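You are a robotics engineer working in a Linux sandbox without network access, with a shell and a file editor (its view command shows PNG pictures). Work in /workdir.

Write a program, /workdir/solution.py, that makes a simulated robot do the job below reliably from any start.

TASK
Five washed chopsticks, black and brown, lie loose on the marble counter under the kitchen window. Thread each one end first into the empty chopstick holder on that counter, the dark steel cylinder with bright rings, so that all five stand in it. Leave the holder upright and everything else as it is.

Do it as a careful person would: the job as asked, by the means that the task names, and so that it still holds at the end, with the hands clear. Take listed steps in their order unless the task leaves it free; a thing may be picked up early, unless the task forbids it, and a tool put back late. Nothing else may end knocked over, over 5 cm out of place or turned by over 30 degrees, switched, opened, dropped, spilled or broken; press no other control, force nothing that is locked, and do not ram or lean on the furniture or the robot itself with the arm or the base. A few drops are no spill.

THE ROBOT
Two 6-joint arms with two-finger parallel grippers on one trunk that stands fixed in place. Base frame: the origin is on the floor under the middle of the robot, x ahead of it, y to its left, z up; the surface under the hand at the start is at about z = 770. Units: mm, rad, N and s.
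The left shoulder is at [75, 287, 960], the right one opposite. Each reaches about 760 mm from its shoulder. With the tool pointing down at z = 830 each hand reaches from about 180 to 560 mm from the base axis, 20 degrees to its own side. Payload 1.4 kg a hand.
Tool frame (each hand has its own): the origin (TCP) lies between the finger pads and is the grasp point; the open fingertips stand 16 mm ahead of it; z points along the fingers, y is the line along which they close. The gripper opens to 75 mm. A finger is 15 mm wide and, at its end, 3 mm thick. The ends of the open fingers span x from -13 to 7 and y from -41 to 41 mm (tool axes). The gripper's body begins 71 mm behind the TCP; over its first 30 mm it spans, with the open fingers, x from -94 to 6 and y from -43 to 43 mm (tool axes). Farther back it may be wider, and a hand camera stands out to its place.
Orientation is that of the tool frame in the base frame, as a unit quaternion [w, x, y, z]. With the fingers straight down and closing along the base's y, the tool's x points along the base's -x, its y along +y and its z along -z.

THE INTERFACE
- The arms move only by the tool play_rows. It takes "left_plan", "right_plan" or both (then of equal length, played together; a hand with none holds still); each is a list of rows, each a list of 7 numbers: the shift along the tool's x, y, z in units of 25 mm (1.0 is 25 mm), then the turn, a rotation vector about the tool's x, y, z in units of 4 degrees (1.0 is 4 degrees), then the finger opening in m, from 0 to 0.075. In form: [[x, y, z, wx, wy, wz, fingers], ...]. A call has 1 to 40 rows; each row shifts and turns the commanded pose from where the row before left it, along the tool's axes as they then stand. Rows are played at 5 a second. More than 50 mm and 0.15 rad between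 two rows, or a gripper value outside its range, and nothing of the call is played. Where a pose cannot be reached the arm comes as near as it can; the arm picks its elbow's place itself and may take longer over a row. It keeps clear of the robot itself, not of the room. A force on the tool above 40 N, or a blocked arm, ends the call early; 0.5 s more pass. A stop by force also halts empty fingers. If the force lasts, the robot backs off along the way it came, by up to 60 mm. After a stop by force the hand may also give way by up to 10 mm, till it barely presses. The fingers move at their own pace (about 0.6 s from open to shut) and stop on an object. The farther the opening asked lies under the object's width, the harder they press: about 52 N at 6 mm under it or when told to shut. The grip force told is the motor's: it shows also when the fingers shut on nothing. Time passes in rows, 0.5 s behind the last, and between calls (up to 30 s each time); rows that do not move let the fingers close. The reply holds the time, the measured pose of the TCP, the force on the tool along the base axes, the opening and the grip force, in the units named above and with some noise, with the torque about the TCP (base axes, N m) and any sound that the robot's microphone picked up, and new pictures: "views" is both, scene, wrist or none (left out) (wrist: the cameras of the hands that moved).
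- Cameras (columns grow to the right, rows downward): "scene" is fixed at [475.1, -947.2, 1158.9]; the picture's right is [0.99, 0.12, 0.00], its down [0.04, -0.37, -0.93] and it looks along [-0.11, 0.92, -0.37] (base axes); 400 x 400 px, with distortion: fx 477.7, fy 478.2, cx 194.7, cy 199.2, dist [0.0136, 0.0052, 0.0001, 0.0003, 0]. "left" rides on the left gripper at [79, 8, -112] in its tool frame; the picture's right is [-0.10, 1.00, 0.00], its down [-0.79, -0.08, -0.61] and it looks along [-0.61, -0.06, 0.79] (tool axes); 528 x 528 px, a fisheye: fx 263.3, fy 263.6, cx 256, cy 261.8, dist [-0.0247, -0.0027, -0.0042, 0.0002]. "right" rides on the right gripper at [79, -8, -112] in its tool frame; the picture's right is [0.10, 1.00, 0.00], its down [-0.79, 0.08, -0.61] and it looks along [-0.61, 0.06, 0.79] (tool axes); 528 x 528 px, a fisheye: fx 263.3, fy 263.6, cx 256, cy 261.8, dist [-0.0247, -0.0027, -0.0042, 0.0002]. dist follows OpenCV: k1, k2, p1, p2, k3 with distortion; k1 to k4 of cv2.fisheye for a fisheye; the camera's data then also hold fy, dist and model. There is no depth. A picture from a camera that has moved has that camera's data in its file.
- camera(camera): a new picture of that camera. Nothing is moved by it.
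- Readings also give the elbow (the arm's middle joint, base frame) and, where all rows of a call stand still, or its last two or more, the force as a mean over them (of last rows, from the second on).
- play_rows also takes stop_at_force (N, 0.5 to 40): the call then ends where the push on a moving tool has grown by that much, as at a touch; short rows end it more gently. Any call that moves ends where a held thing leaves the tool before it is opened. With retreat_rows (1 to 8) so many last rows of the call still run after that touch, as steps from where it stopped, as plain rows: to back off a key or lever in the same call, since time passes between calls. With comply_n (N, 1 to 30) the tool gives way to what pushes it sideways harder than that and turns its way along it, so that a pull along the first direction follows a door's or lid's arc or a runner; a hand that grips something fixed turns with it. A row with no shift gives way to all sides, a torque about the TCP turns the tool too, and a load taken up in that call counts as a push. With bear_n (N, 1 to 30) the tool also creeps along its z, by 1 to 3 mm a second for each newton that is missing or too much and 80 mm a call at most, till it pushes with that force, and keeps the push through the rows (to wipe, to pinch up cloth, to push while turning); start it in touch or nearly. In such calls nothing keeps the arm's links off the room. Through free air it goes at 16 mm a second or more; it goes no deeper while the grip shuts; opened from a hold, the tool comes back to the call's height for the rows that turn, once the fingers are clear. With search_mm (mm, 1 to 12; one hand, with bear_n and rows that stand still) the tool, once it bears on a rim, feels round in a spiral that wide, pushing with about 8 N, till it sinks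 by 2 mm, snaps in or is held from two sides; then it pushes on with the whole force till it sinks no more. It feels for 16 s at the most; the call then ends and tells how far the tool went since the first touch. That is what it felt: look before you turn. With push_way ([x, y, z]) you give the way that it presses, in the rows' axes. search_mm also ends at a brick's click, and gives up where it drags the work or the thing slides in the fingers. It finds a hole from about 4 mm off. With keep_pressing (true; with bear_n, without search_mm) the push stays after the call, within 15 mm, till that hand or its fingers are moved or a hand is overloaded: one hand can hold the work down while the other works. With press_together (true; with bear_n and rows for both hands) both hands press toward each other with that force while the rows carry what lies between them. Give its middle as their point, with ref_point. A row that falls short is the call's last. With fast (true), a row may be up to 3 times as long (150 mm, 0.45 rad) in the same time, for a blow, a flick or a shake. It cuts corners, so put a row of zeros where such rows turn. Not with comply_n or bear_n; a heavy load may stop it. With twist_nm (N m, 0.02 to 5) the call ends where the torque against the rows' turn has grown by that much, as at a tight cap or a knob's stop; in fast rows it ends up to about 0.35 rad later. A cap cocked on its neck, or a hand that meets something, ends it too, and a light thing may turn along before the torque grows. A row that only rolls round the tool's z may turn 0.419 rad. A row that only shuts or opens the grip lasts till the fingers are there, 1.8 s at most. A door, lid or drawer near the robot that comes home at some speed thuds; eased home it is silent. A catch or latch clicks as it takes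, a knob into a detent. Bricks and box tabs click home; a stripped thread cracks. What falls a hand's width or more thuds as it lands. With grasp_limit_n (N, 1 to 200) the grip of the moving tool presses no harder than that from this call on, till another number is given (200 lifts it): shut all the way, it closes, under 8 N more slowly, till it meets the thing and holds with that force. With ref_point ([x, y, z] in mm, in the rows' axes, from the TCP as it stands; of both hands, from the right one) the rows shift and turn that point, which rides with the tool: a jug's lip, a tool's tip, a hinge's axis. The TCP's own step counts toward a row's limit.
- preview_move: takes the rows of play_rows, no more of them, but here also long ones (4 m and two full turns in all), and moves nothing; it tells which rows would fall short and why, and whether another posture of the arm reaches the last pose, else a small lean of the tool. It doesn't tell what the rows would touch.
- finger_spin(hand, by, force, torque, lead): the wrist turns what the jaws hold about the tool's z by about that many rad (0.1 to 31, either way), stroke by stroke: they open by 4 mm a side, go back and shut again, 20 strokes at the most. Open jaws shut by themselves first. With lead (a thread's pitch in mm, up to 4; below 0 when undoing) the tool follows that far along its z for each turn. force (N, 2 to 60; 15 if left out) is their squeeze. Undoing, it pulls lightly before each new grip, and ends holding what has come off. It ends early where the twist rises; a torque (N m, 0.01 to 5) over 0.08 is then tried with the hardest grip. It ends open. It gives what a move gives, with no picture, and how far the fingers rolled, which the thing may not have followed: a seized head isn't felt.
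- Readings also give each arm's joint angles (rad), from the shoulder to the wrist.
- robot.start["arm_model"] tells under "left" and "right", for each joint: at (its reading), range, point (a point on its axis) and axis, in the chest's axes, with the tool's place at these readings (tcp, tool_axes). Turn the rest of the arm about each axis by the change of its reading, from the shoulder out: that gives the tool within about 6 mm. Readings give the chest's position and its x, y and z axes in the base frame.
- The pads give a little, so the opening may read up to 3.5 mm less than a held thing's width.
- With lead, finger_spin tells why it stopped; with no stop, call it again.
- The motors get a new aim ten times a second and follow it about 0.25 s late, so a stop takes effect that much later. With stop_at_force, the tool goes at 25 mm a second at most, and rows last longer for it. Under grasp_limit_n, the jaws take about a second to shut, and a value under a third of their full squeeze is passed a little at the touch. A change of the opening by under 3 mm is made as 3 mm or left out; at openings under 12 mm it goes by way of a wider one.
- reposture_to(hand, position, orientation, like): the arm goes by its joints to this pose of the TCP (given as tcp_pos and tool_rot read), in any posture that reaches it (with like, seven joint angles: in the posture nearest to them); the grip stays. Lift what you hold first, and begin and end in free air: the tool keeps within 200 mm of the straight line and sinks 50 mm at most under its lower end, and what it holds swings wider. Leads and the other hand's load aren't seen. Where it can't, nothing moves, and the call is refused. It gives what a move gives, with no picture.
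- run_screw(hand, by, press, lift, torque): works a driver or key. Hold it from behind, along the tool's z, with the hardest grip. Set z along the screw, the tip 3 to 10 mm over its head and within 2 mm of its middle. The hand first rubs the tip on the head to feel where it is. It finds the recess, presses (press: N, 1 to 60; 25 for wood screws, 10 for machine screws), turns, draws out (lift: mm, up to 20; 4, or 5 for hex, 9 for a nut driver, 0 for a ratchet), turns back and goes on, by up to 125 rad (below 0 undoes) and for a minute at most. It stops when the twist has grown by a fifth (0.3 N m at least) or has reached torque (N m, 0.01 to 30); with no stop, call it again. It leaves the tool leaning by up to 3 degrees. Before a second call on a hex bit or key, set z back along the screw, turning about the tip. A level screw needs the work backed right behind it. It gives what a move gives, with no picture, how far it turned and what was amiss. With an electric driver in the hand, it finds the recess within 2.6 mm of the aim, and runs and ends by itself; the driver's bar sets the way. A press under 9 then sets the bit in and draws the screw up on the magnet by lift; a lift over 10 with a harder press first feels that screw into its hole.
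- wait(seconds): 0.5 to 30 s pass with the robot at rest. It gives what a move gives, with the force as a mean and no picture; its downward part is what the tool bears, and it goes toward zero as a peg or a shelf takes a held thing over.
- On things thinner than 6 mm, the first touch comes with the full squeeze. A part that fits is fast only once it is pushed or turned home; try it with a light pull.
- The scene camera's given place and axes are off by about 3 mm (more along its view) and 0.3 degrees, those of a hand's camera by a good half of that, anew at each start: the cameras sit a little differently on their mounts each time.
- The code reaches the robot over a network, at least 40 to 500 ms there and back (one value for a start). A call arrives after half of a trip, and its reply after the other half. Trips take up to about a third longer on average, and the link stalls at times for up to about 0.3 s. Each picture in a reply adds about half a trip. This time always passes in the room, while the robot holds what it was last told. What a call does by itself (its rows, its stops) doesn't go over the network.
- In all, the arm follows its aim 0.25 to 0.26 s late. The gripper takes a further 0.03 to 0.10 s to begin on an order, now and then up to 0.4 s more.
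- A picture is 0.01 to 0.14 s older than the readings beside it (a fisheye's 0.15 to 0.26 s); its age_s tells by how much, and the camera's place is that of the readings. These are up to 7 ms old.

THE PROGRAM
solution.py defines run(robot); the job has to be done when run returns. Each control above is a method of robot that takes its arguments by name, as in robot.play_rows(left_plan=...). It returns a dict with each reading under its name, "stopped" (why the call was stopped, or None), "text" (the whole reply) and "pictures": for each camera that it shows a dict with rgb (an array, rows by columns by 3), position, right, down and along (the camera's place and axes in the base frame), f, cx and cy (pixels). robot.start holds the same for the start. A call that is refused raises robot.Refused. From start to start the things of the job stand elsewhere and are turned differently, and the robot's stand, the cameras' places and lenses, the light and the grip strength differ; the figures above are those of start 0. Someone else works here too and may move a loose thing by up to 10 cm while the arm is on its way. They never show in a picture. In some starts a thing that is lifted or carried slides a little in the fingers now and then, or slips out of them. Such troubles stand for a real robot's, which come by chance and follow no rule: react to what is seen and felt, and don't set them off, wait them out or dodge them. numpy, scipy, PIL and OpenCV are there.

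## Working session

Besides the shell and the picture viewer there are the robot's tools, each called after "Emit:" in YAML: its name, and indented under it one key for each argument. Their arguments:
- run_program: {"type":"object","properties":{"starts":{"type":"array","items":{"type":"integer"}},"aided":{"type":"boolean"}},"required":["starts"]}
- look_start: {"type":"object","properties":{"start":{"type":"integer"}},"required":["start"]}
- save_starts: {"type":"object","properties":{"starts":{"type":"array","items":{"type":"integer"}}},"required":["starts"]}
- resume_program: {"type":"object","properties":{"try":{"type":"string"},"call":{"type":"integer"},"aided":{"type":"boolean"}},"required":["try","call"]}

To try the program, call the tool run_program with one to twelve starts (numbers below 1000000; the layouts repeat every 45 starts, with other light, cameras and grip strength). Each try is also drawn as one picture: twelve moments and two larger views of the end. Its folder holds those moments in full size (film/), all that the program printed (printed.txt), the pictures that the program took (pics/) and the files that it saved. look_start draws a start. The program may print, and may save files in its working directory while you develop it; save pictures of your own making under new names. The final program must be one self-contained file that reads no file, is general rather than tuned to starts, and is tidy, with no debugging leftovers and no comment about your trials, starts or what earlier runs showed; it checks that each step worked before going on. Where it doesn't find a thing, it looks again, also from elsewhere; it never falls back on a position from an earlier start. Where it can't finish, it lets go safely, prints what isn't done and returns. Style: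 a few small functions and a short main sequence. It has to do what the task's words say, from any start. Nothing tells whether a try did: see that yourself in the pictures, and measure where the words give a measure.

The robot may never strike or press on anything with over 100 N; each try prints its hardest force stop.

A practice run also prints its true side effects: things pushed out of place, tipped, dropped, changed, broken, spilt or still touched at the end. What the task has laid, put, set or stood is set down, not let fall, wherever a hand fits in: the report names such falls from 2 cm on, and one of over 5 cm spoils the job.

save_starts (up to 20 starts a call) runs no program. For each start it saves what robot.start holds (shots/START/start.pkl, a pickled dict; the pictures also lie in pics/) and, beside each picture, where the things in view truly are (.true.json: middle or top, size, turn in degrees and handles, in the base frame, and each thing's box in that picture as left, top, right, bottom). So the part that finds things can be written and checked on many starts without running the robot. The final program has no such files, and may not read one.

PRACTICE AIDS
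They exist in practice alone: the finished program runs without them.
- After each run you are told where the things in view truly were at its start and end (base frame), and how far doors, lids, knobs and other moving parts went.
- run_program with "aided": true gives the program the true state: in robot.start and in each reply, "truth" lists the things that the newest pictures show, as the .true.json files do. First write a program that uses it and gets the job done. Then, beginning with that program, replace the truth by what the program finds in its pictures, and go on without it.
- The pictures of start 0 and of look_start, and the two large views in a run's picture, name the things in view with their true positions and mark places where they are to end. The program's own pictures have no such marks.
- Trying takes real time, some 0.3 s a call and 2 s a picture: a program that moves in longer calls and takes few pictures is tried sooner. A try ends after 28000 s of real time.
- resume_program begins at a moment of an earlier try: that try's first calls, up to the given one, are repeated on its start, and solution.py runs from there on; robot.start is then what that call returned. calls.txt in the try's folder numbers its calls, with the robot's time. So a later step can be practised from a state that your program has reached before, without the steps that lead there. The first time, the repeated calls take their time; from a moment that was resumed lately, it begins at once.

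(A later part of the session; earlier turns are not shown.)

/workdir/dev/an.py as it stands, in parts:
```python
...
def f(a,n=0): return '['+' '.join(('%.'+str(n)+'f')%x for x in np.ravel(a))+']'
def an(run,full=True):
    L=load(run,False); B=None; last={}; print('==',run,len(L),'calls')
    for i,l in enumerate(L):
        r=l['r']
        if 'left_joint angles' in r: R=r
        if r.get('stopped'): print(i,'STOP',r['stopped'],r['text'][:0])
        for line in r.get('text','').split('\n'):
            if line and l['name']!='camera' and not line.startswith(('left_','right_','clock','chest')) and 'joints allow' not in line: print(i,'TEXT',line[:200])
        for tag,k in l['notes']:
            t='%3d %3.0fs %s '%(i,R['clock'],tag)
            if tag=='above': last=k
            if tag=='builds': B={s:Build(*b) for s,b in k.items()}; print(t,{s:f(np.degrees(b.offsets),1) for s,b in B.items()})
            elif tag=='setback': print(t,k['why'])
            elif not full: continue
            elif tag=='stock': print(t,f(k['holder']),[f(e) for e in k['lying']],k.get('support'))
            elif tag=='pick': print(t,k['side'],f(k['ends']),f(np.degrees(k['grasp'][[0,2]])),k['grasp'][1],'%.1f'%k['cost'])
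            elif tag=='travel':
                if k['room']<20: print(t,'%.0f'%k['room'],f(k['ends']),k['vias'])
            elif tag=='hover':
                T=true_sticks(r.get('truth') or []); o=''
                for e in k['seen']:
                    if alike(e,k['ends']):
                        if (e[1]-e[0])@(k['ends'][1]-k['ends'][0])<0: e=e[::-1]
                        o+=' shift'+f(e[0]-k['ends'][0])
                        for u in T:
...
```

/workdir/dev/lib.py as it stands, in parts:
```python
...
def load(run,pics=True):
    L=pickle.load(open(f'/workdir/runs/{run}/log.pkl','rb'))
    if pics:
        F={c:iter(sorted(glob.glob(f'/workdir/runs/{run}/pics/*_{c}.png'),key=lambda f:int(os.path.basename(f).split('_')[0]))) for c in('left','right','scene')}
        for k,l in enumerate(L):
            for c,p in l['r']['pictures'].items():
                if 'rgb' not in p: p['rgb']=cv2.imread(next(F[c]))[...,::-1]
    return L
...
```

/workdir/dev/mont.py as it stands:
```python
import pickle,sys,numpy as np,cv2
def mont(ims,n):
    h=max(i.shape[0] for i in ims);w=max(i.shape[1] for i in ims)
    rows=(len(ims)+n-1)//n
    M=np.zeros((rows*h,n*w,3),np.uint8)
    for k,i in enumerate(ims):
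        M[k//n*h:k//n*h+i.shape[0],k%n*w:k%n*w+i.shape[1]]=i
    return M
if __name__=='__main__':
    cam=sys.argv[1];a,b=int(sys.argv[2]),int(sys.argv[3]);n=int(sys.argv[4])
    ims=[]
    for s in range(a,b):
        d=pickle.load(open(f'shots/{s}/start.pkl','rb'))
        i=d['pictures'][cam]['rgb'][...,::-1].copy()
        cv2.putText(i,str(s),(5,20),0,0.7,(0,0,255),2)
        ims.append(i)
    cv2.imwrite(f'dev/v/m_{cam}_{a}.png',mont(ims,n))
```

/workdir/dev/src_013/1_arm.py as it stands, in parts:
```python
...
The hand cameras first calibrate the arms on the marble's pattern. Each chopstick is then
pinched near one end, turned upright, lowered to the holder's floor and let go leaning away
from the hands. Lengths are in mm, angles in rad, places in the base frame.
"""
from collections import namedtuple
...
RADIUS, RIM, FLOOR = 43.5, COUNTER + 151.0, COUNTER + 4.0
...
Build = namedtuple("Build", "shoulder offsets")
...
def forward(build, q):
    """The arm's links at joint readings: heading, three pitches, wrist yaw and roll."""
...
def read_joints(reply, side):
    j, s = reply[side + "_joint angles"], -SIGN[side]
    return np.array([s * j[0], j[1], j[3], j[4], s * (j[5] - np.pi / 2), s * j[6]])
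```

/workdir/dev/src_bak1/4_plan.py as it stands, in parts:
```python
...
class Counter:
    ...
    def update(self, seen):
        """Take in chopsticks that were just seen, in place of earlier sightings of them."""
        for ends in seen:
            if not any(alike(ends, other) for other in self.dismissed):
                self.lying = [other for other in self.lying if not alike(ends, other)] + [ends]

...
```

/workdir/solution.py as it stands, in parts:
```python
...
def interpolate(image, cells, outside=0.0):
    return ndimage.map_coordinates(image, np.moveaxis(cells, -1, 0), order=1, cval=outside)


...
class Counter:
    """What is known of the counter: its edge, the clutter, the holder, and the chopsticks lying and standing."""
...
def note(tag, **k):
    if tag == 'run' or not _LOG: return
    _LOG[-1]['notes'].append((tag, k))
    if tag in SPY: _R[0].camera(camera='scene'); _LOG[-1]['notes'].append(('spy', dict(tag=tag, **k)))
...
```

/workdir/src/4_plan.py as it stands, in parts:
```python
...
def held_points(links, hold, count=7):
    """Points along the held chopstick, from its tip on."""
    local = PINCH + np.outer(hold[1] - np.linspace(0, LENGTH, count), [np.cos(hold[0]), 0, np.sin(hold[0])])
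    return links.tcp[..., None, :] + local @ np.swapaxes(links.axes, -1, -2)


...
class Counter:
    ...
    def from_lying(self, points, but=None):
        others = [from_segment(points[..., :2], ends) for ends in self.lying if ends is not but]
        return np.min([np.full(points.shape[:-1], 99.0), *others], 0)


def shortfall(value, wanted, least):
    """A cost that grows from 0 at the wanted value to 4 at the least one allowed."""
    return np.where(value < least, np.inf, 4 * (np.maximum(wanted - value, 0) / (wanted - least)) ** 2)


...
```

```bash
cd /workdir; python - <<'E'
p='dev/an.py'; s=open(p).read()
s=s.replace("            elif tag=='travel':","            elif tag=='stroke': print(t,k['side'],f(k['ends']),'%.1f'%k['cost'])\n            elif tag=='regrasp': print(t)\n            elif tag=='travel':")
open(p,'w').write(s)
E
for r in runs/018* runs/019* runs/020*; do python dev/an.py $(basename $r) | grep -A3 -E "==|stroke|regrasp|setback|TEXT" | grep -E "==|stroke|regrasp|setback|stock|touch|TEXT" | cut -c1-200; done
```

```text
== 018_start60 257 calls
 20 489s stock  [742 90] ['[660 57 710 292]', '[531 347 489 110]', '[706 -59 696 -299]', '[365 -228 594 -156]', '[421 328 324 108]'] [11  9  8  7  9]
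112 674s stroke  right [706 -59 696 -299] 0.0
117 682s touch  [-2 -2 -11] [3 0 6]
148 733s stock  [746 91] ['[626 -55 610 -294]', '[710 291 662 56]'] [11 11]
174 789s stroke  left [710 291 662 56] 0.6
179 798s touch  [2 0 -8] [3 -1 6]
210 849s stock  [743 90] ['[629 305 595 67]'] [10]
== 019_start71 673 calls
0 TEXT stops so far: 1, the hardest at 40 N
1 TEXT stops so far: 1, the hardest at 40 N
3 TEXT stops so far: 1, the hardest at 40 N
5 TEXT stops so far: 1, the hardest at 40 N
7 TEXT stops so far: 1, the hardest at 40 N
9 TEXT stops so far: 1, the hardest at 40 N
11 TEXT stops so far: 1, the hardest at 40 N
13 TEXT stops so far: 1, the hardest at 40 N
15 TEXT stops so far: 1, the hardest at 40 N
17 TEXT stops so far: 1, the hardest at 40 N
19 TEXT stops so far: 1, the hardest at 40 N
 20 428s stock  [750 39] ['[690 274 654 37]', '[703 -108 694 -348]', '[583 356 550 118]', '[554 -419 553 -179]', '[538 238 327 353]'] [ 7  8  9 11 10]
21 TEXT stops so far: 1, the hardest at 40 N
23 TEXT stops so far: 1, the hardest at 40 N
24 TEXT stops so far: 1, the hardest at 40 N
25 TEXT stops so far: 1, the hardest at 40 N
26 TEXT stops so far: 1, the hardest at 40 N
27 TEXT stops so far: 1, the hardest at 40 N
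 27 452s touch  [2 -0 -5] [4 -2 0]
28 TEXT stops so far: 1, the hardest at 40 N
29 TEXT stops so far: 1, the hardest at 40 N
 29 455s shut  4.9; 30 TEXT stops so far: 1, the hardest at 40 N
32 TEXT stops so far: 1, the hardest at 40 N
34 TEXT stops so far: 1, the hardest at 40 N
36 TEXT stops so far: 1, the hardest at 40 N
37 TEXT stops so far: 1, the hardest at 40 N
38 TEXT stops so far: 1, the hardest at 40 N
39 TEXT stops so far: 1, the hardest at 40 N
40 TEXT stops so far: 1, the hardest at 40 N
41 TEXT stops so far: 1, the hardest at 40 N
42 TEXT stops so far: 1, the hardest at 40 N
43 TEXT stops so far: 1, the hardest at 40 N
44 TEXT stops so far: 1, the hardest at 40 N
45 TEXT stops so far: 1, the hardest at 40 N
46 TEXT stops so far: 1, the hardest at 40 N
47 TEXT stops so far: 1, the hardest at 40 N
49 TEXT stops so far: 1, the hardest at 40 N
50 TEXT stops so far: 1, the hardest at 40 N
51 TEXT stops so far: 1, the hardest at 40 N
52 TEXT stops so far: 1, the hardest at 40 N
53 TEXT stops so far: 1, the hardest at 40 N
 53 499s touch  [1 0 -5] [4 -1 -1]
54 TEXT stops so far: 1, the hardest at 40 N
55 TEXT stops so far: 1, the hardest at 40 N
 55 502s shut  4.9; 56 TEXT stops so far: 1, the hardest at 40 N
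58 TEXT stops so far: 1, the hardest at 40 N
60 TEXT stops so far: 1, the hardest at 40 N
62 TEXT stops so far: 1, the hardest at 40 N
63 TEXT stops so far: 1, the hardest at 40 N
64 TEXT stops so far: 1, the hardest at 40 N
65 TEXT stops so far: 1, the hardest at 40 N
66 TEXT stops so far: 1, the hardest at 40 N
67 TEXT stops so far: 1, the hardest at 40 N
68 TEXT stops so far: 1, the hardest at 40 N
69 TEXT stops so far: 1, the hardest at 40 N
70 TEXT stops so far: 1, the hardest at 40 N
71 TEXT stops so far: 1, the hardest at 40 N
72 TEXT stops so far: 1, the hardest at 40 N
73 TEXT stops so far: 1, the hardest at 40 N
75 TEXT stops so far: 1, the hardest at 40 N
76 TEXT stops so far: 1, the hardest at 40 N
77 TEXT stops so far: 1, the hardest at 40 N
78 TEXT stops so far: 1, the hardest at 40 N
79 TEXT stops so far: 1, the hardest at 40 N
 79 548s touch  [-0 -3 -8] [2 -0 1]
80 TEXT stops so far: 1, the hardest at 40 N
81 TEXT stops so far: 1, the hardest at 40 N
 81 552s shut  4.9; 82 TEXT stops so far: 1, the hardest at 40 N
84 TEXT stops so far: 1, the hardest at 40 N
86 TEXT stops so far: 1, the hardest at 40 N
88 TEXT stops so far: 1, the hardest at 40 N
89 TEXT stops so far: 1, the hardest at 40 N
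90 TEXT stops so far: 1, the hardest at 40 N
91 TEXT stops so far: 1, the hardest at 40 N
92 TEXT stops so far: 1, the hardest at 40 N
 92 572s setback  the chopstick did not reach the holder's floor
94 TEXT stops so far: 1, the hardest at 40 N
95 TEXT stops so far: 1, the hardest at 40 N
97 TEXT stops so far: 1, the hardest at 40 N
99 TEXT stops so far: 1, the hardest at 40 N
101 TEXT stops so far: 1, the hardest at 40 N
102 TEXT stops so far: 1, the hardest at 40 N
103 TEXT stops so far: 1, the hardest at 40 N
104 TEXT stops so far: 1, the hardest at 40 N
105 TEXT stops so far: 1, the hardest at 40 N
106 TEXT stops so far: 1, the hardest at 40 N
107 TEXT stops so far: 1, the hardest at 40 N
107 600s stroke  left [690 274 654 37] 0.0
108 TEXT stops so far: 1, the hardest at 40 N
110 TEXT stops so far: 1, the hardest at 40 N
111 TEXT stops so far: 1, the hardest at 40 N
112 TEXT stops so far: 1, the hardest at 40 N
113 TEXT stops so far: 1, the hardest at 40 N
113 610s touch  [2 -1 -5] [5 -0 4]
114 TEXT stops so far: 1, the hardest at 40 N
115 TEXT stops so far: 1, the hardest at 40 N
116 TEXT stops so far: 1, the hardest at 40 N
117 TEXT stops so far: 1, the hardest at 40 N
119 TEXT stops so far: 1, the hardest at 40 N
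121 TEXT stops so far: 1, the hardest at 40 N
123 TEXT stops so far: 1, the hardest at 40 N
125 TEXT stops so far: 1, the hardest at 40 N
127 TEXT stops so far: 1, the hardest at 40 N
129 TEXT stops so far: 1, the hardest at 40 N
131 TEXT stops so far: 1, the hardest at 40 N
133 TEXT stops so far: 1, the hardest at 40 N
135 TEXT stops so far: 1, the hardest at 40 N
137 TEXT stops so far: 1, the hardest at 40 N
139 TEXT stops so far: 1, the hardest at 40 N
141 TEXT stops so far: 1, the hardest at 40 N
143 TEXT stops so far: 1, the hardest at 40 N
144 662s stock  [749 41] ['[610 289 574 52]', '[695 -109 688 -349]', '[722 -111 713 -350]'] [10 10  2]
145 TEXT stops so far: 1, the hardest at 40 N
147 TEXT stops so far: 1, the hardest at 40 N
148 TEXT stops so far: 1, the hardest at 40 N
149 TEXT stops so far: 1, the hardest at 40 N
150 TEXT stops so far: 1, the hardest at 40 N
151 TEXT stops so far: 1, the hardest at 40 N
152 TEXT stops so far: 1, the hardest at 40 N
152 681s touch  [3 -1 -4] [5 1 1]
153 TEXT stops so far: 1, the hardest at 40 N
154 TEXT stops so far: 1, the hardest at 40 N
154 684s shut  4.7; 155 TEXT stops so far: 1, the hardest at 40 N
157 TEXT stops so far: 1, the hardest at 40 N
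159 TEXT stops so far: 1, the hardest at 40 N
161 TEXT stops so far: 1, the hardest at 40 N
162 TEXT stops so far: 1, the hardest at 40 N
163 TEXT stops so far: 1, the hardest at 40 N
164 TEXT stops so far: 1, the hardest at 40 N
165 TEXT stops so far: 1, the hardest at 40 N
166 TEXT stops so far: 1, the hardest at 40 N
167 TEXT stops so far: 1, the hardest at 40 N
168 TEXT stops so far: 1, the hardest at 40 N
169 TEXT stops so far: 1, the hardest at 40 N
170 TEXT stops so far: 1, the hardest at 40 N
170 717s stroke  left [695 -109 688 -349] inf
170 717s setback  no chopstick is within reach
172 TEXT stops so far: 1, the hardest at 40 N
173 TEXT stops so far: 1, the hardest at 40 N
174 TEXT stops so far: 1, the hardest at 40 N
176 TEXT stops so far: 1, the hardest at 40 N
178 TEXT stops so far: 1, the hardest at 40 N
180 TEXT stops so far: 1, the hardest at 40 N
182 TEXT stops so far: 1, the hardest at 40 N
184 TEXT stops so far: 1, the hardest at 40 N
186 TEXT stops so far: 1, the hardest at 40 N
188 TEXT stops so far: 1, the hardest at 40 N
190 TEXT stops so far: 1, the hardest at 40 N
192 TEXT stops so far: 1, the hardest at 40 N
194 TEXT stops so far: 1, the hardest at 40 N
196 TEXT stops so far: 1, the hardest at 40 N
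198 TEXT stops so far: 1, the hardest at 40 N
200 TEXT stops so far: 1, the hardest at 40 N
201 763s stock  [749 41] ['[700 -108 693 -348]'] [10  1]
201 763s stroke  left [700 -108 693 -348] inf
201 763s setback  no chopstick is within reach
203 TEXT stops so far: 1, the hardest at 40 N
204 TEXT stops so far: 1, the hardest at 40 N
205 TEXT stops so far: 1, the hardest at 40 N
207 TEXT stops so far: 1, the hardest at 40 N
209 TEXT stops so far: 1, the hardest at 40 N
211 TEXT stops so far: 1, the hardest at 40 N
213 TEXT stops so far: 1, the hardest at 40 N
215 TEXT stops so far: 1, the hardest at 40 N
217 TEXT stops so far: 1, the hardest at 40 N
219 TEXT stops so far: 1, the hardest at 40 N
221 TEXT stops so far: 1, the hardest at 40 N
223 TEXT stops so far: 1, the hardest at 40 N
225 TEXT stops so far: 1, the hardest at 40 N
227 TEXT stops so far: 1, the hardest at 40 N
229 TEXT stops so far: 1, the hardest at 40 N
231 TEXT stops so far: 1, the hardest at 40 N
232 814s stock  [748 41] ['[708 -106 700 -346]'] [11]
232 814s stroke  left [708 -106 700 -346] inf
232 814s setback  no chopstick is within reach
234 TEXT stops so far: 1, the hardest at 40 N
235 TEXT stops so far: 1, the hardest at 40 N
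236 TEXT stops so far: 1, the hardest at 40 N
238 TEXT stops so far: 1, the hardest at 40 N
240 TEXT stops so far: 1, the hardest at 40 N
242 TEXT stops so far: 1, the hardest at 40 N
244 TEXT stops so far: 1, the hardest at 40 N
246 TEXT stops so far: 1, the hardest at 40 N
248 TEXT stops so far: 1, the hardest at 40 N
250 TEXT stops so far: 1, the hardest at 40 N
252 TEXT stops so far: 1, the hardest at 40 N
254 TEXT stops so far: 1, the hardest at 40 N
256 TEXT stops so far: 1, the hardest at 40 N
258 TEXT stops so far: 1, the hardest at 40 N
260 TEXT stops so far: 1, the hardest at 40 N
262 TEXT stops so far: 1, the hardest at 40 N
263 866s stock  [750 41] ['[704 -108 697 -347]'] [10  1]
263 866s stroke  left [704 -108 697 -347] inf
263 866s setback  no chopstick is within reach
265 TEXT stops so far: 1, the hardest at 40 N
266 TEXT stops so far: 1, the hardest at 40 N
267 TEXT stops so far: 1, the hardest at 40 N
269 TEXT stops so far: 1, the hardest at 40 N
271 TEXT stops so far: 1, the hardest at 40 N
273 TEXT stops so far: 1, the hardest at 40 N
275 TEXT stops so far: 1, the hardest at 40 N
277 TEXT stops so far: 1, the hardest at 40 N
279 TEXT stops so far: 1, the hardest at 40 N
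281 TEXT stops so far: 1, the hardest at 40 N
283 TEXT stops so far: 1, the hardest at 40 N
285 TEXT stops so far: 1, the hardest at 40 N
287 TEXT stops so far: 1, the hardest at 40 N
289 TEXT stops so far: 1, the hardest at 40 N
291 TEXT stops so far: 1, the hardest at 40 N
293 TEXT stops so far: 1, the hardest at 40 N
294 917s stock  [749 42] ['[703 -107 694 -347]'] [11]
294 917s stroke  left [703 -107 694 -347] inf
294 917s setback  no chopstick is within reach
296 TEXT stops so far: 1, the hardest at 40 N
297 TEXT stops so far: 1, the hardest at 40 N
298 TEXT stops so far: 1, the hardest at 40 N
300 TEXT stops so far: 1, the hardest at 40 N
302 TEXT stops so far: 1, the hardest at 40 N
304 TEXT stops so far: 1, the hardest at 40 N
306 TEXT stops so far: 1, the hardest at 40 N
308 TEXT stops so far: 1, the hardest at 40 N
310 TEXT stops so far: 1, the hardest at 40 N
312 TEXT stops so far: 1, the hardest at 40 N
314 TEXT stops so far: 1, the hardest at 40 N
316 TEXT stops so far: 1, the hardest at 40 N
318 TEXT stops so far: 1, the hardest at 40 N
320 TEXT stops so far: 1, the hardest at 40 N
322 TEXT stops so far: 1, the hardest at 40 N
324 TEXT stops so far: 1, the hardest at 40 N
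325 968s stock  [747 42] ['[700 -108 693 -348]', '[721 -111 712 -351]'] [10  2]
325 968s stroke  left [700 -108 693 -348] inf
325 968s setback  no chopstick is within reach
327 TEXT stops so far: 1, the hardest at 40 N
328 TEXT stops so far: 1, the hardest at 40 N
329 TEXT stops so far: 1, the hardest at 40 N
331 TEXT stops so far: 1, the hardest at 40 N
333 TEXT stops so far: 1, the hardest at 40 N
335 TEXT stops so far: 1, the hardest at 40 N
337 TEXT stops so far: 1, the hardest at 40 N
339 TEXT stops so far: 1, the hardest at 40 N
341 TEXT stops so far: 1, the hardest at 40 N
343 TEXT stops so far: 1, the hardest at 40 N
345 TEXT stops so far: 1, the hardest at 40 N
347 TEXT stops so far: 1, the hardest at 40 N
349 TEXT stops so far: 1, the hardest at 40 N
351 TEXT stops so far: 1, the hardest at 40 N
353 TEXT stops so far: 1, the hardest at 40 N
355 TEXT stops so far: 1, the hardest at 40 N
356 1020s stock  [749 41] ['[698 -108 689 -348]'] [10  1]
356 1020s stroke  left [698 -108 689 -348] inf
356 1020s setback  no chopstick is within reach
358 TEXT stops so far: 1, the hardest at 40 N
359 TEXT stops so far: 1, the hardest at 40 N
360 TEXT stops so far: 1, the hardest at 40 N
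362 TEXT stops so far: 1, the hardest at 40 N
364 TEXT stops so far: 1, the hardest at 40 N
366 TEXT stops so far: 1, the hardest at 40 N
368 TEXT stops so far: 1, the hardest at 40 N
370 TEXT stops so far: 1, the hardest at 40 N
372 TEXT stops so far: 1, the hardest at 40 N
374 TEXT stops so far: 1, the hardest at 40 N
376 TEXT stops so far: 1, the hardest at 40 N
378 TEXT stops so far: 1, the hardest at 40 N
380 TEXT stops so far: 1, the hardest at 40 N
382 TEXT stops so far: 1, the hardest at 40 N
384 TEXT stops so far: 1, the hardest at 40 N
386 TEXT stops so far: 1, the hardest at 40 N
387 1070s stock  [748 41] ['[707 -108 699 -348]'] [11]
387 1070s stroke  left [707 -108 699 -348] inf
387 1070s setback  no chopstick is within reach
389 TEXT stops so far: 1, the hardest at 40 N
390 TEXT stops so far: 1, the hardest at 40 N
391 TEXT stops so far: 1, the hardest at 40 N
393 TEXT stops so far: 1, the hardest at 40 N
395 TEXT stops so far: 1, the hardest at 40 N
397 TEXT stops so far: 1, the hardest at 40 N
399 TEXT stops so far: 1, the hardest at 40 N
401 TEXT stops so far: 1, the hardest at 40 N
403 TEXT stops so far: 1, the hardest at 40 N
405 TEXT stops so far: 1, the hardest at 40 N
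407 TEXT stops so far: 1, the hardest at 40 N
409 TEXT stops so far: 1, the hardest at 40 N
411 TEXT stops so far: 1, the hardest at 40 N
413 TEXT stops so far: 1, the hardest at 40 N
415 TEXT stops so far: 1, the hardest at 40 N
417 TEXT stops so far: 1, the hardest at 40 N
418 1121s stock  [750 42] ['[707 -108 700 -348]'] [11]
418 1121s stroke  left [707 -108 700 -348] inf
418 1121s setback  no chopstick is within reach
420 TEXT stops so far: 1, the hardest at 40 N
421 TEXT stops so far: 1, the hardest at 40 N
422 TEXT stops so far: 1, the hardest at 40 N
424 TEXT stops so far: 1, the hardest at 40 N
426 TEXT stops so far: 1, the hardest at 40 N
428 TEXT stops so far: 1, the hardest at 40 N
430 TEXT stops so far: 1, the hardest at 40 N
432 TEXT stops so far: 1, the hardest at 40 N
434 TEXT stops so far: 1, the hardest at 40 N
436 TEXT stops so far: 1, the hardest at 40 N
438 TEXT stops so far: 1, the hardest at 40 N
440 TEXT stops so far: 1, the hardest at 40 N
442 TEXT stops so far: 1, the hardest at 40 N
444 TEXT stops so far: 1, the hardest at 40 N
446 TEXT stops so far: 1, the hardest at 40 N
448 TEXT stops so far: 1, the hardest at 40 N
449 1173s stock  [748 41] ['[696 -109 689 -349]'] [10  1]
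449 1173s stroke  left [696 -109 689 -349] inf
449 1173s setback  no chopstick is within reach
451 TEXT stops so far: 1, the hardest at 40 N
452 TEXT stops so far: 1, the hardest at 40 N
453 TEXT stops so far: 1, the hardest at 40 N
455 TEXT stops so far: 1, the hardest at 40 N
457 TEXT stops so far: 1, the hardest at 40 N
459 TEXT stops so far: 1, the hardest at 40 N
461 TEXT stops so far: 1, the hardest at 40 N
463 TEXT stops so far: 1, the hardest at 40 N
465 TEXT stops so far: 1, the hardest at 40 N
467 TEXT stops so far: 1, the hardest at 40 N
469 TEXT stops so far: 1, the hardest at 40 N
471 TEXT stops so far: 1, the hardest at 40 N
473 TEXT stops so far: 1, the hardest at 40 N
475 TEXT stops so far: 1, the hardest at 40 N
477 TEXT stops so far: 1, the hardest at 40 N
479 TEXT stops so far: 1, the hardest at 40 N
480 1225s stock  [749 42] ['[700 -108 692 -348]'] [10]
480 1225s stroke  left [700 -108 692 -348] inf
480 1225s setback  no chopstick is within reach
482 TEXT stops so far: 1, the hardest at 40 N
483 TEXT stops so far: 1, the hardest at 40 N
484 TEXT stops so far: 1, the hardest at 40 N
486 TEXT stops so far: 1, the hardest at 40 N
488 TEXT stops so far: 1, the hardest at 40 N
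490 TEXT stops so far: 1, the hardest at 40 N
492 TEXT stops so far: 1, the hardest at 40 N
494 TEXT stops so far: 1, the hardest at 40 N
496 TEXT stops so far: 1, the hardest at 40 N
498 TEXT stops so far: 1, the hardest at 40 N
500 TEXT stops so far: 1, the hardest at 40 N
502 TEXT stops so far: 1, the hardest at 40 N
504 TEXT stops so far: 1, the hardest at 40 N
506 TEXT stops so far: 1, the hardest at 40 N
508 TEXT stops so far: 1, the hardest at 40 N
510 TEXT stops so far: 1, the hardest at 40 N
511 1278s stock  [750 42] ['[708 -106 700 -346]'] [10  1]
511 1278s stroke  left [708 -106 700 -346] inf
511 1278s setback  no chopstick is within reach
513 TEXT stops so far: 1, the hardest at 40 N
514 TEXT stops so far: 1, the hardest at 40 N
515 TEXT stops so far: 1, the hardest at 40 N
517 TEXT stops so far: 1, the hardest at 40 N
519 TEXT stops so far: 1, the hardest at 40 N
521 TEXT stops so far: 1, the hardest at 40 N
523 TEXT stops so far: 1, the hardest at 40 N
525 TEXT stops so far: 1, the hardest at 40 N
527 TEXT stops so far: 1, the hardest at 40 N
529 TEXT stops so far: 1, the hardest at 40 N
531 TEXT stops so far: 1, the hardest at 40 N
533 TEXT stops so far: 1, the hardest at 40 N
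535 TEXT stops so far: 1, the hardest at 40 N
537 TEXT stops so far: 1, the hardest at 40 N
539 TEXT stops so far: 1, the hardest at 40 N
541 TEXT stops so far: 1, the hardest at 40 N
542 1330s stock  [749 42] ['[697 -109 691 -349]'] [10  1]
542 1330s stroke  left [697 -109 691 -349] inf
542 1330s setback  no chopstick is within reach
544 TEXT stops so far: 1, the hardest at 40 N
545 TEXT stops so far: 1, the hardest at 40 N
546 TEXT stops so far: 1, the hardest at 40 N
548 TEXT stops so far: 1, the hardest at 40 N
550 TEXT stops so far: 1, the hardest at 40 N
552 TEXT stops so far: 1, the hardest at 40 N
554 TEXT stops so far: 1, the hardest at 40 N
556 TEXT stops so far: 1, the hardest at 40 N
558 TEXT stops so far: 1, the hardest at 40 N
560 TEXT stops so far: 1, the hardest at 40 N
562 TEXT stops so far: 1, the hardest at 40 N
564 TEXT stops so far: 1, the hardest at 40 N
566 TEXT stops so far: 1, the hardest at 40 N
568 TEXT stops so far: 1, the hardest at 40 N
570 TEXT stops so far: 1, the hardest at 40 N
572 TEXT stops so far: 1, the hardest at 40 N
573 1381s stock  [749 42] ['[699 -109 692 -349]'] [10]
573 1381s stroke  left [699 -109 692 -349] inf
573 1381s setback  no chopstick is within reach
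575 TEXT stops so far: 1, the hardest at 40 N
576 TEXT stops so far: 1, the hardest at 40 N
577 TEXT stops so far: 1, the hardest at 40 N
579 TEXT stops so far: 1, the hardest at 40 N
581 TEXT stops so far: 1, the hardest at 40 N
583 TEXT stops so far: 1, the hardest at 40 N
585 TEXT stops so far: 1, the hardest at 40 N
587 TEXT stops so far: 1, the hardest at 40 N
589 TEXT stops so far: 1, the hardest at 40 N
591 TEXT stops so far: 1, the hardest at 40 N
593 TEXT stops so far: 1, the hardest at 40 N
595 TEXT stops so far: 1, the hardest at 40 N
597 TEXT stops so far: 1, the hardest at 40 N
599 TEXT stops so far: 1, the hardest at 40 N
601 TEXT stops so far: 1, the hardest at 40 N
603 TEXT stops so far: 1, the hardest at 40 N
604 1430s stock  [748 41] ['[692 -109 685 -349]'] [10  1]
604 1430s stroke  right [692 -109 685 -349] 3.4
605 TEXT stops so far: 1, the hardest at 40 N
606 1438s setback  the chopstick is no longer where it was seen
608 TEXT stops so far: 1, the hardest at 40 N
609 TEXT stops so far: 1, the hardest at 40 N
610 TEXT stops so far: 1, the hardest at 40 N
611 TEXT stops so far: 1, the hardest at 40 N
613 TEXT stops so far: 1, the hardest at 40 N
615 TEXT stops so far: 1, the hardest at 40 N
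617 TEXT stops so far: 1, the hardest at 40 N
619 TEXT stops so far: 1, the hardest at 40 N
621 TEXT stops so far: 1, the hardest at 40 N
623 TEXT stops so far: 1, the hardest at 40 N
625 TEXT stops so far: 1, the hardest at 40 N
627 TEXT stops so far: 1, the hardest at 40 N
629 TEXT stops so far: 1, the hardest at 40 N
631 TEXT stops so far: 1, the hardest at 40 N
633 TEXT stops so far: 1, the hardest at 40 N
635 TEXT stops so far: 1, the hardest at 40 N
637 TEXT stops so far: 1, the hardest at 40 N
638 1486s stock  [748 42] ['[697 -109 691 -349]', '[721 -111 713 -350]'] [10  2]
638 1486s stroke  left [697 -109 691 -349] inf
638 1486s setback  no chopstick is within reach
640 TEXT stops so far: 1, the hardest at 40 N
641 TEXT stops so far: 1, the hardest at 40 N
642 TEXT stops so far: 1, the hardest at 40 N
644 TEXT stops so far: 1, the hardest at 40 N
646 TEXT stops so far: 1, the hardest at 40 N
648 TEXT stops so far: 1, the hardest at 40 N
650 TEXT stops so far: 1, the hardest at 40 N
652 TEXT stops so far: 1, the hardest at 40 N
654 TEXT stops so far: 1, the hardest at 40 N
656 TEXT stops so far: 1, the hardest at 40 N
658 TEXT stops so far: 1, the hardest at 40 N
660 TEXT stops so far: 1, the hardest at 40 N
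662 TEXT stops so far: 1, the hardest at 40 N
664 TEXT stops so far: 1, the hardest at 40 N
666 TEXT stops so far: 1, the hardest at 40 N
668 TEXT stops so far: 1, the hardest at 40 N
669 1537s stock  [751 41] ['[703 -107 695 -347]'] [10  1]
669 1537s stroke  left [703 -107 695 -347] inf
669 1537s setback  no chopstick is within reach
671 TEXT stops so far: 1, the hardest at 40 N
672 TEXT stops so far: 1, the hardest at 40 N
== 020_start73 259 calls
 20 633s stock  [659 90] ['[663 -45 637 -284]', '[516 -333 506 -94]', '[300 445 442 251]', '[726 426 703 187]', '[461 441 538 213]'] [10  6  8  5  6]
119 834s stroke  left [726 426 703 187] 0.0
124 842s touch  [-3 3 -9] [3 -1 5]
155 893s stock  [661 91] ['[641 435 621 195]'] [9]
164 915s shut  0.0; 164 915s setback  the fingers did not shut on one chopstick
197 967s stock  [661 90] ['[673 433 638 195]'] [7]
```

```bash
cd /workdir; sed -i "s/'clock','chest'/'clock','chest','stops so far'/" dev/an.py dev/stats.py; python dev/an.py 019_start71 | awk '$1>=70 && $1<=106' | cut -c1-150; python - <<'E'
exec(open('/workdir/dev/lib.py').read())
L=load('019_start71',False); B=[{s:Build(*b) for s,b in k.items()} for l in L for t,k in l['notes'] if t=='builds'][0]
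k=[k for l in L[:92] for t,k in l['notes'] if t=='above'][-1]; s=k['side']
for i in range(84,106):
    l=L[i]; r=l['r']
    if l['name']=='play_rows' and s+'_plan' in l['args']:
        a=[k2['q'] for t,k2 in l['notes'] if t=='aim']
        print(i,held_points(forward(B[s],read_joints(r,s)),k['hold'])[0]-[750,39,FLOOR],held_points(forward(B[s],a[0]),k['hold'])[0]-[750,39,FLOOR],r[s+'_force'])
E
python dev/an.py 020_start73 | awk '$1>=155 && $1<=165' | cut -c1-150
```

```text
 71 532s travel  11 [11 126] 2
 72 537s pick  right [553 -179 554 -419] [5 8] 218.0 5.9
 74 540s hover  1  shift[3 1]
 79 548s touch  [-0 -3 -8] [2 -0 1]
 81 552s shut  4.9;  82 555s lifted  4.9
 83 555s holder  [749 42 -1] 1.46 None 
 84 560s above  [-1.0 -0.1] 0.0
 85 560s turn  -4 0.23
 85 560s holder  [749 42 -1] 1.45 None 
 87 564s turn  -6 0.15
 87 564s holder  [749 42 -1] 1.48 None 
 92 572s bottom  [25 6 36] 4.9
 92 572s setback  the chopstick did not reach the holder's floor
 96 580s holder  [748 42 -1] 1.47 None 
 97 582s above  [-0.4 -0.9] 0.0
 98 582s turn  -34 0.00
 98 582s holder  [748 42 -1] 1.47 None 
100 585s turn  0 0.10
100 585s holder  [750 41 -2] 1.46 None 
104 593s bottom  [7 20 30] 4.9
84 [-42.14 -12.15 251.61] [-38.87 -14.9  247.  ] [-1.9, -1.0, 0.5]
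86 [ -3.79   5.5  135.77] [ -1.   3. 127.] [-1.8, -0.3, 1.8]
88 [19.46  4.88 52.49] [16.92  4.66 40.  ] [1.4, 0.4, 0.0]
89 [18.11  4.21 46.73] [16.92  4.66 32.  ] [-0.2, -0.7, 1.8]
90 [17.13  5.26 34.33] [16.92  4.66 24.  ] [0.4, -1.0, 2.1]
91 [20.49  6.92 35.45] [16.92  4.66 16.  ] [-0.2, -1.2, 1.8]
92 [24.4   8.85 35.92] [16.92  4.66  8.  ] [-2.0, -0.7, 3.1]
95 [-39.64 -14.89 230.39] [-38.87 -14.9  247.  ] [1.7, 0.0, -2.8]
97 [-39.97 -15.05 232.73] [-39.86 -14.92 247.  ] [2.3, 2.1, -1.9]
99 [ -2.29   4.24 136.4 ] [ -2.   3. 127.] [0.2, 0.4, 2.3]
101 [ 3.66 22.29 40.52] [ 5.51 19.36 40.  ] [8.4, 4.2, 0.3]
102 [ 1.66 21.42 31.98] [ 5.51 19.36 32.  ] [-4.5, -0.9, 0.1]
103 [ 4.38 22.6  31.4 ] [ 5.51 19.36 24.  ] [-4.2, -1.7, 0.9]
104 [ 6.69 22.26 30.33] [ 5.51 19.36 16.  ] [-4.1, -1.0, 1.9]
105 [ 6.96 21.95 24.15] [ 5.51 19.36 16.  ] [-3.2, -1.2, 1.5]
155 893s stock  [661 91] ['[641 435 621 195]'] [9]
155 893s pick  left [641 435 621 195] [-5 16] 120.0 7.4
157 904s hover  1  shift[2 3]
162 912s touch  [-1 2 -4] [5 0 3]
164 915s shut  0.0; 164 915s setback  the fingers did not shut on one chopstick
```

```bash
cd /workdir; cat > dev/final.sh <<'E'
#!/bin/bash
cd /workdir; cat src/*.py | grep -v "^ *note(" > solution.py
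python - <<'P'
import ast,re,collections
s=open('solution.py').read(); t=ast.parse(s)
loads=collections.Counter(n.id for n in ast.walk(t) if isinstance(n,ast.Name) and isinstance(n.ctx,ast.Load))
loads.update(n.attr for n in ast.walk(t) if isinstance(n,ast.Attribute))
print('unused top',[n.id for b in t.body if isinstance(b,ast.Assign) for n in ast.walk(b) if isinstance(n,ast.Name) and isinstance(n.ctx,ast.Store) and not loads[n.id]],[n.name for n in ast.walk(t) if isinstance(n,ast.FunctionDef) and not loads[n.name] and n.name not in('run','__init__')])
for f in ast.walk(t):
    if isinstance(f,ast.FunctionDef):
        st={n.id for n in ast.walk(f) if isinstance(n,ast.Name) and isinstance(n.ctx,ast.Store)}|{a.arg for a in f.args.args}
        ld={n.id for n in ast.walk(f) if isinstance(n,ast.Name) and isinstance(n.ctx,ast.Load)}
        if st-ld-{'_'}: print(f.name,st-ld-{'_'})
        if f.end_lineno-f.lineno>25: print('long',f.name,f.end_lineno-f.lineno)
print(len(s.split('\n')),'lines; over 120:',[i+1 for i,l in enumerate(s.split('\n')) if len(l)>120],'note' in re.findall(r'(\w+)\(',s))
P
E
chmod +x dev/final.sh; dev/final.sh; awk 'length>120 {print FILENAME": "FNR": "$0}' src/*.py
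```

```text
unused top [] []
long calibrate 30
1002 lines; over 120: [285, 421, 599, 694, 696] False
src/3_find.py: 39:     crest = interpolate(smooth, cells) >= np.maximum(interpolate(smooth, cells + step), interpolate(smooth, cells - step))
src/4_plan.py: 8: BODY_BALLS = np.array([[-14, 28, -80, 26], [-74, 28, -80, 26], [-44, 0, -125, 40], [35, 0, -122, 14], [79, 0, -118, 28]])
src/4_plan.py: 188:     cost += shortfall(counter.from_lying(points).min(1), 60, 20) + shortfall(points[..., 0].min(1) - counter.edge, 50, 0)
src/5_do.py: 57:         position, orientation, joints = (list(self.reply[self.side + key]) for key in ("_tcp_pos", "_tool_rot", "_joint angles"))
src/5_do.py: 59:             self.reply = self.robot.reposture_to(hand=self.side, position=position, orientation=orientation, like=joints)
```

```bash
cd /workdir; python - <<'E'
def sub(p,a,b):
    s=open(p).read(); assert s.count(a)==1,(p,a); open(p,'w').write(s.replace(a,b))
sub('src/3_find.py',"    crest = interpolate(smooth, cells) >= np.maximum(interpolate(smooth, cells + step), interpolate(smooth, cells - step))\n",
"    crest = np.all([interpolate(smooth, cells) >= interpolate(smooth, cells + aside) for aside in (step, -step)], 0)\n")
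sub('src/4_plan.py',"[-44, 0, -125, 40], [35, 0, -122, 14], [79","[-44, 0, -125, 40],\n                       [35, 0, -122, 14], [79")
sub('src/4_plan.py',"    cost += shortfall(counter.from_lying(points).min(1), 60, 20) + shortfall(","    cost += shortfall(counter.from_lying(points).min(1), 60, 20)\n    cost += shortfall(")
sub('src/5_do.py','''        position, orientation, joints = (list(self.reply[self.side + key]) for key in ("_tcp_pos", "_tool_rot", "_joint angles"))
        with suppress(self.robot.Refused):
            self.reply = self.robot.reposture_to(hand=self.side, position=position, orientation=orientation, like=joints)
''','''        tcp, rotation, q = (list(self.reply[self.side + key]) for key in ("_tcp_pos", "_tool_rot", "_joint angles"))
        with suppress(self.robot.Refused):
            self.reply = self.robot.reposture_to(hand=self.side, position=tcp, orientation=rotation, like=q)
''')
sub('src/1_arm.py','''pinched near one end, turned upright, lowered to the holder's floor and let go leaning away
from the hands. Lengths are in mm, angles in rad, places in the base frame.''','''pinched near one end, turned upright, lowered to the holder's floor and let go leaning away
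from the hands. One that lies awkwardly is first laid on a better spot, or raked nearer.
Lengths are in mm, angles in rad, places in the base frame.''')
E
dev/final.sh; rm -rf dev/src_021; cp -r src dev/src_021; cp solution.py dev/final_021.py; python -c "
import runpy; runpy.run_path('solution.py'); print('loads')"
```

```text
unused top [] []
long calibrate 30
1005 lines; over 120: [] False
loads
```

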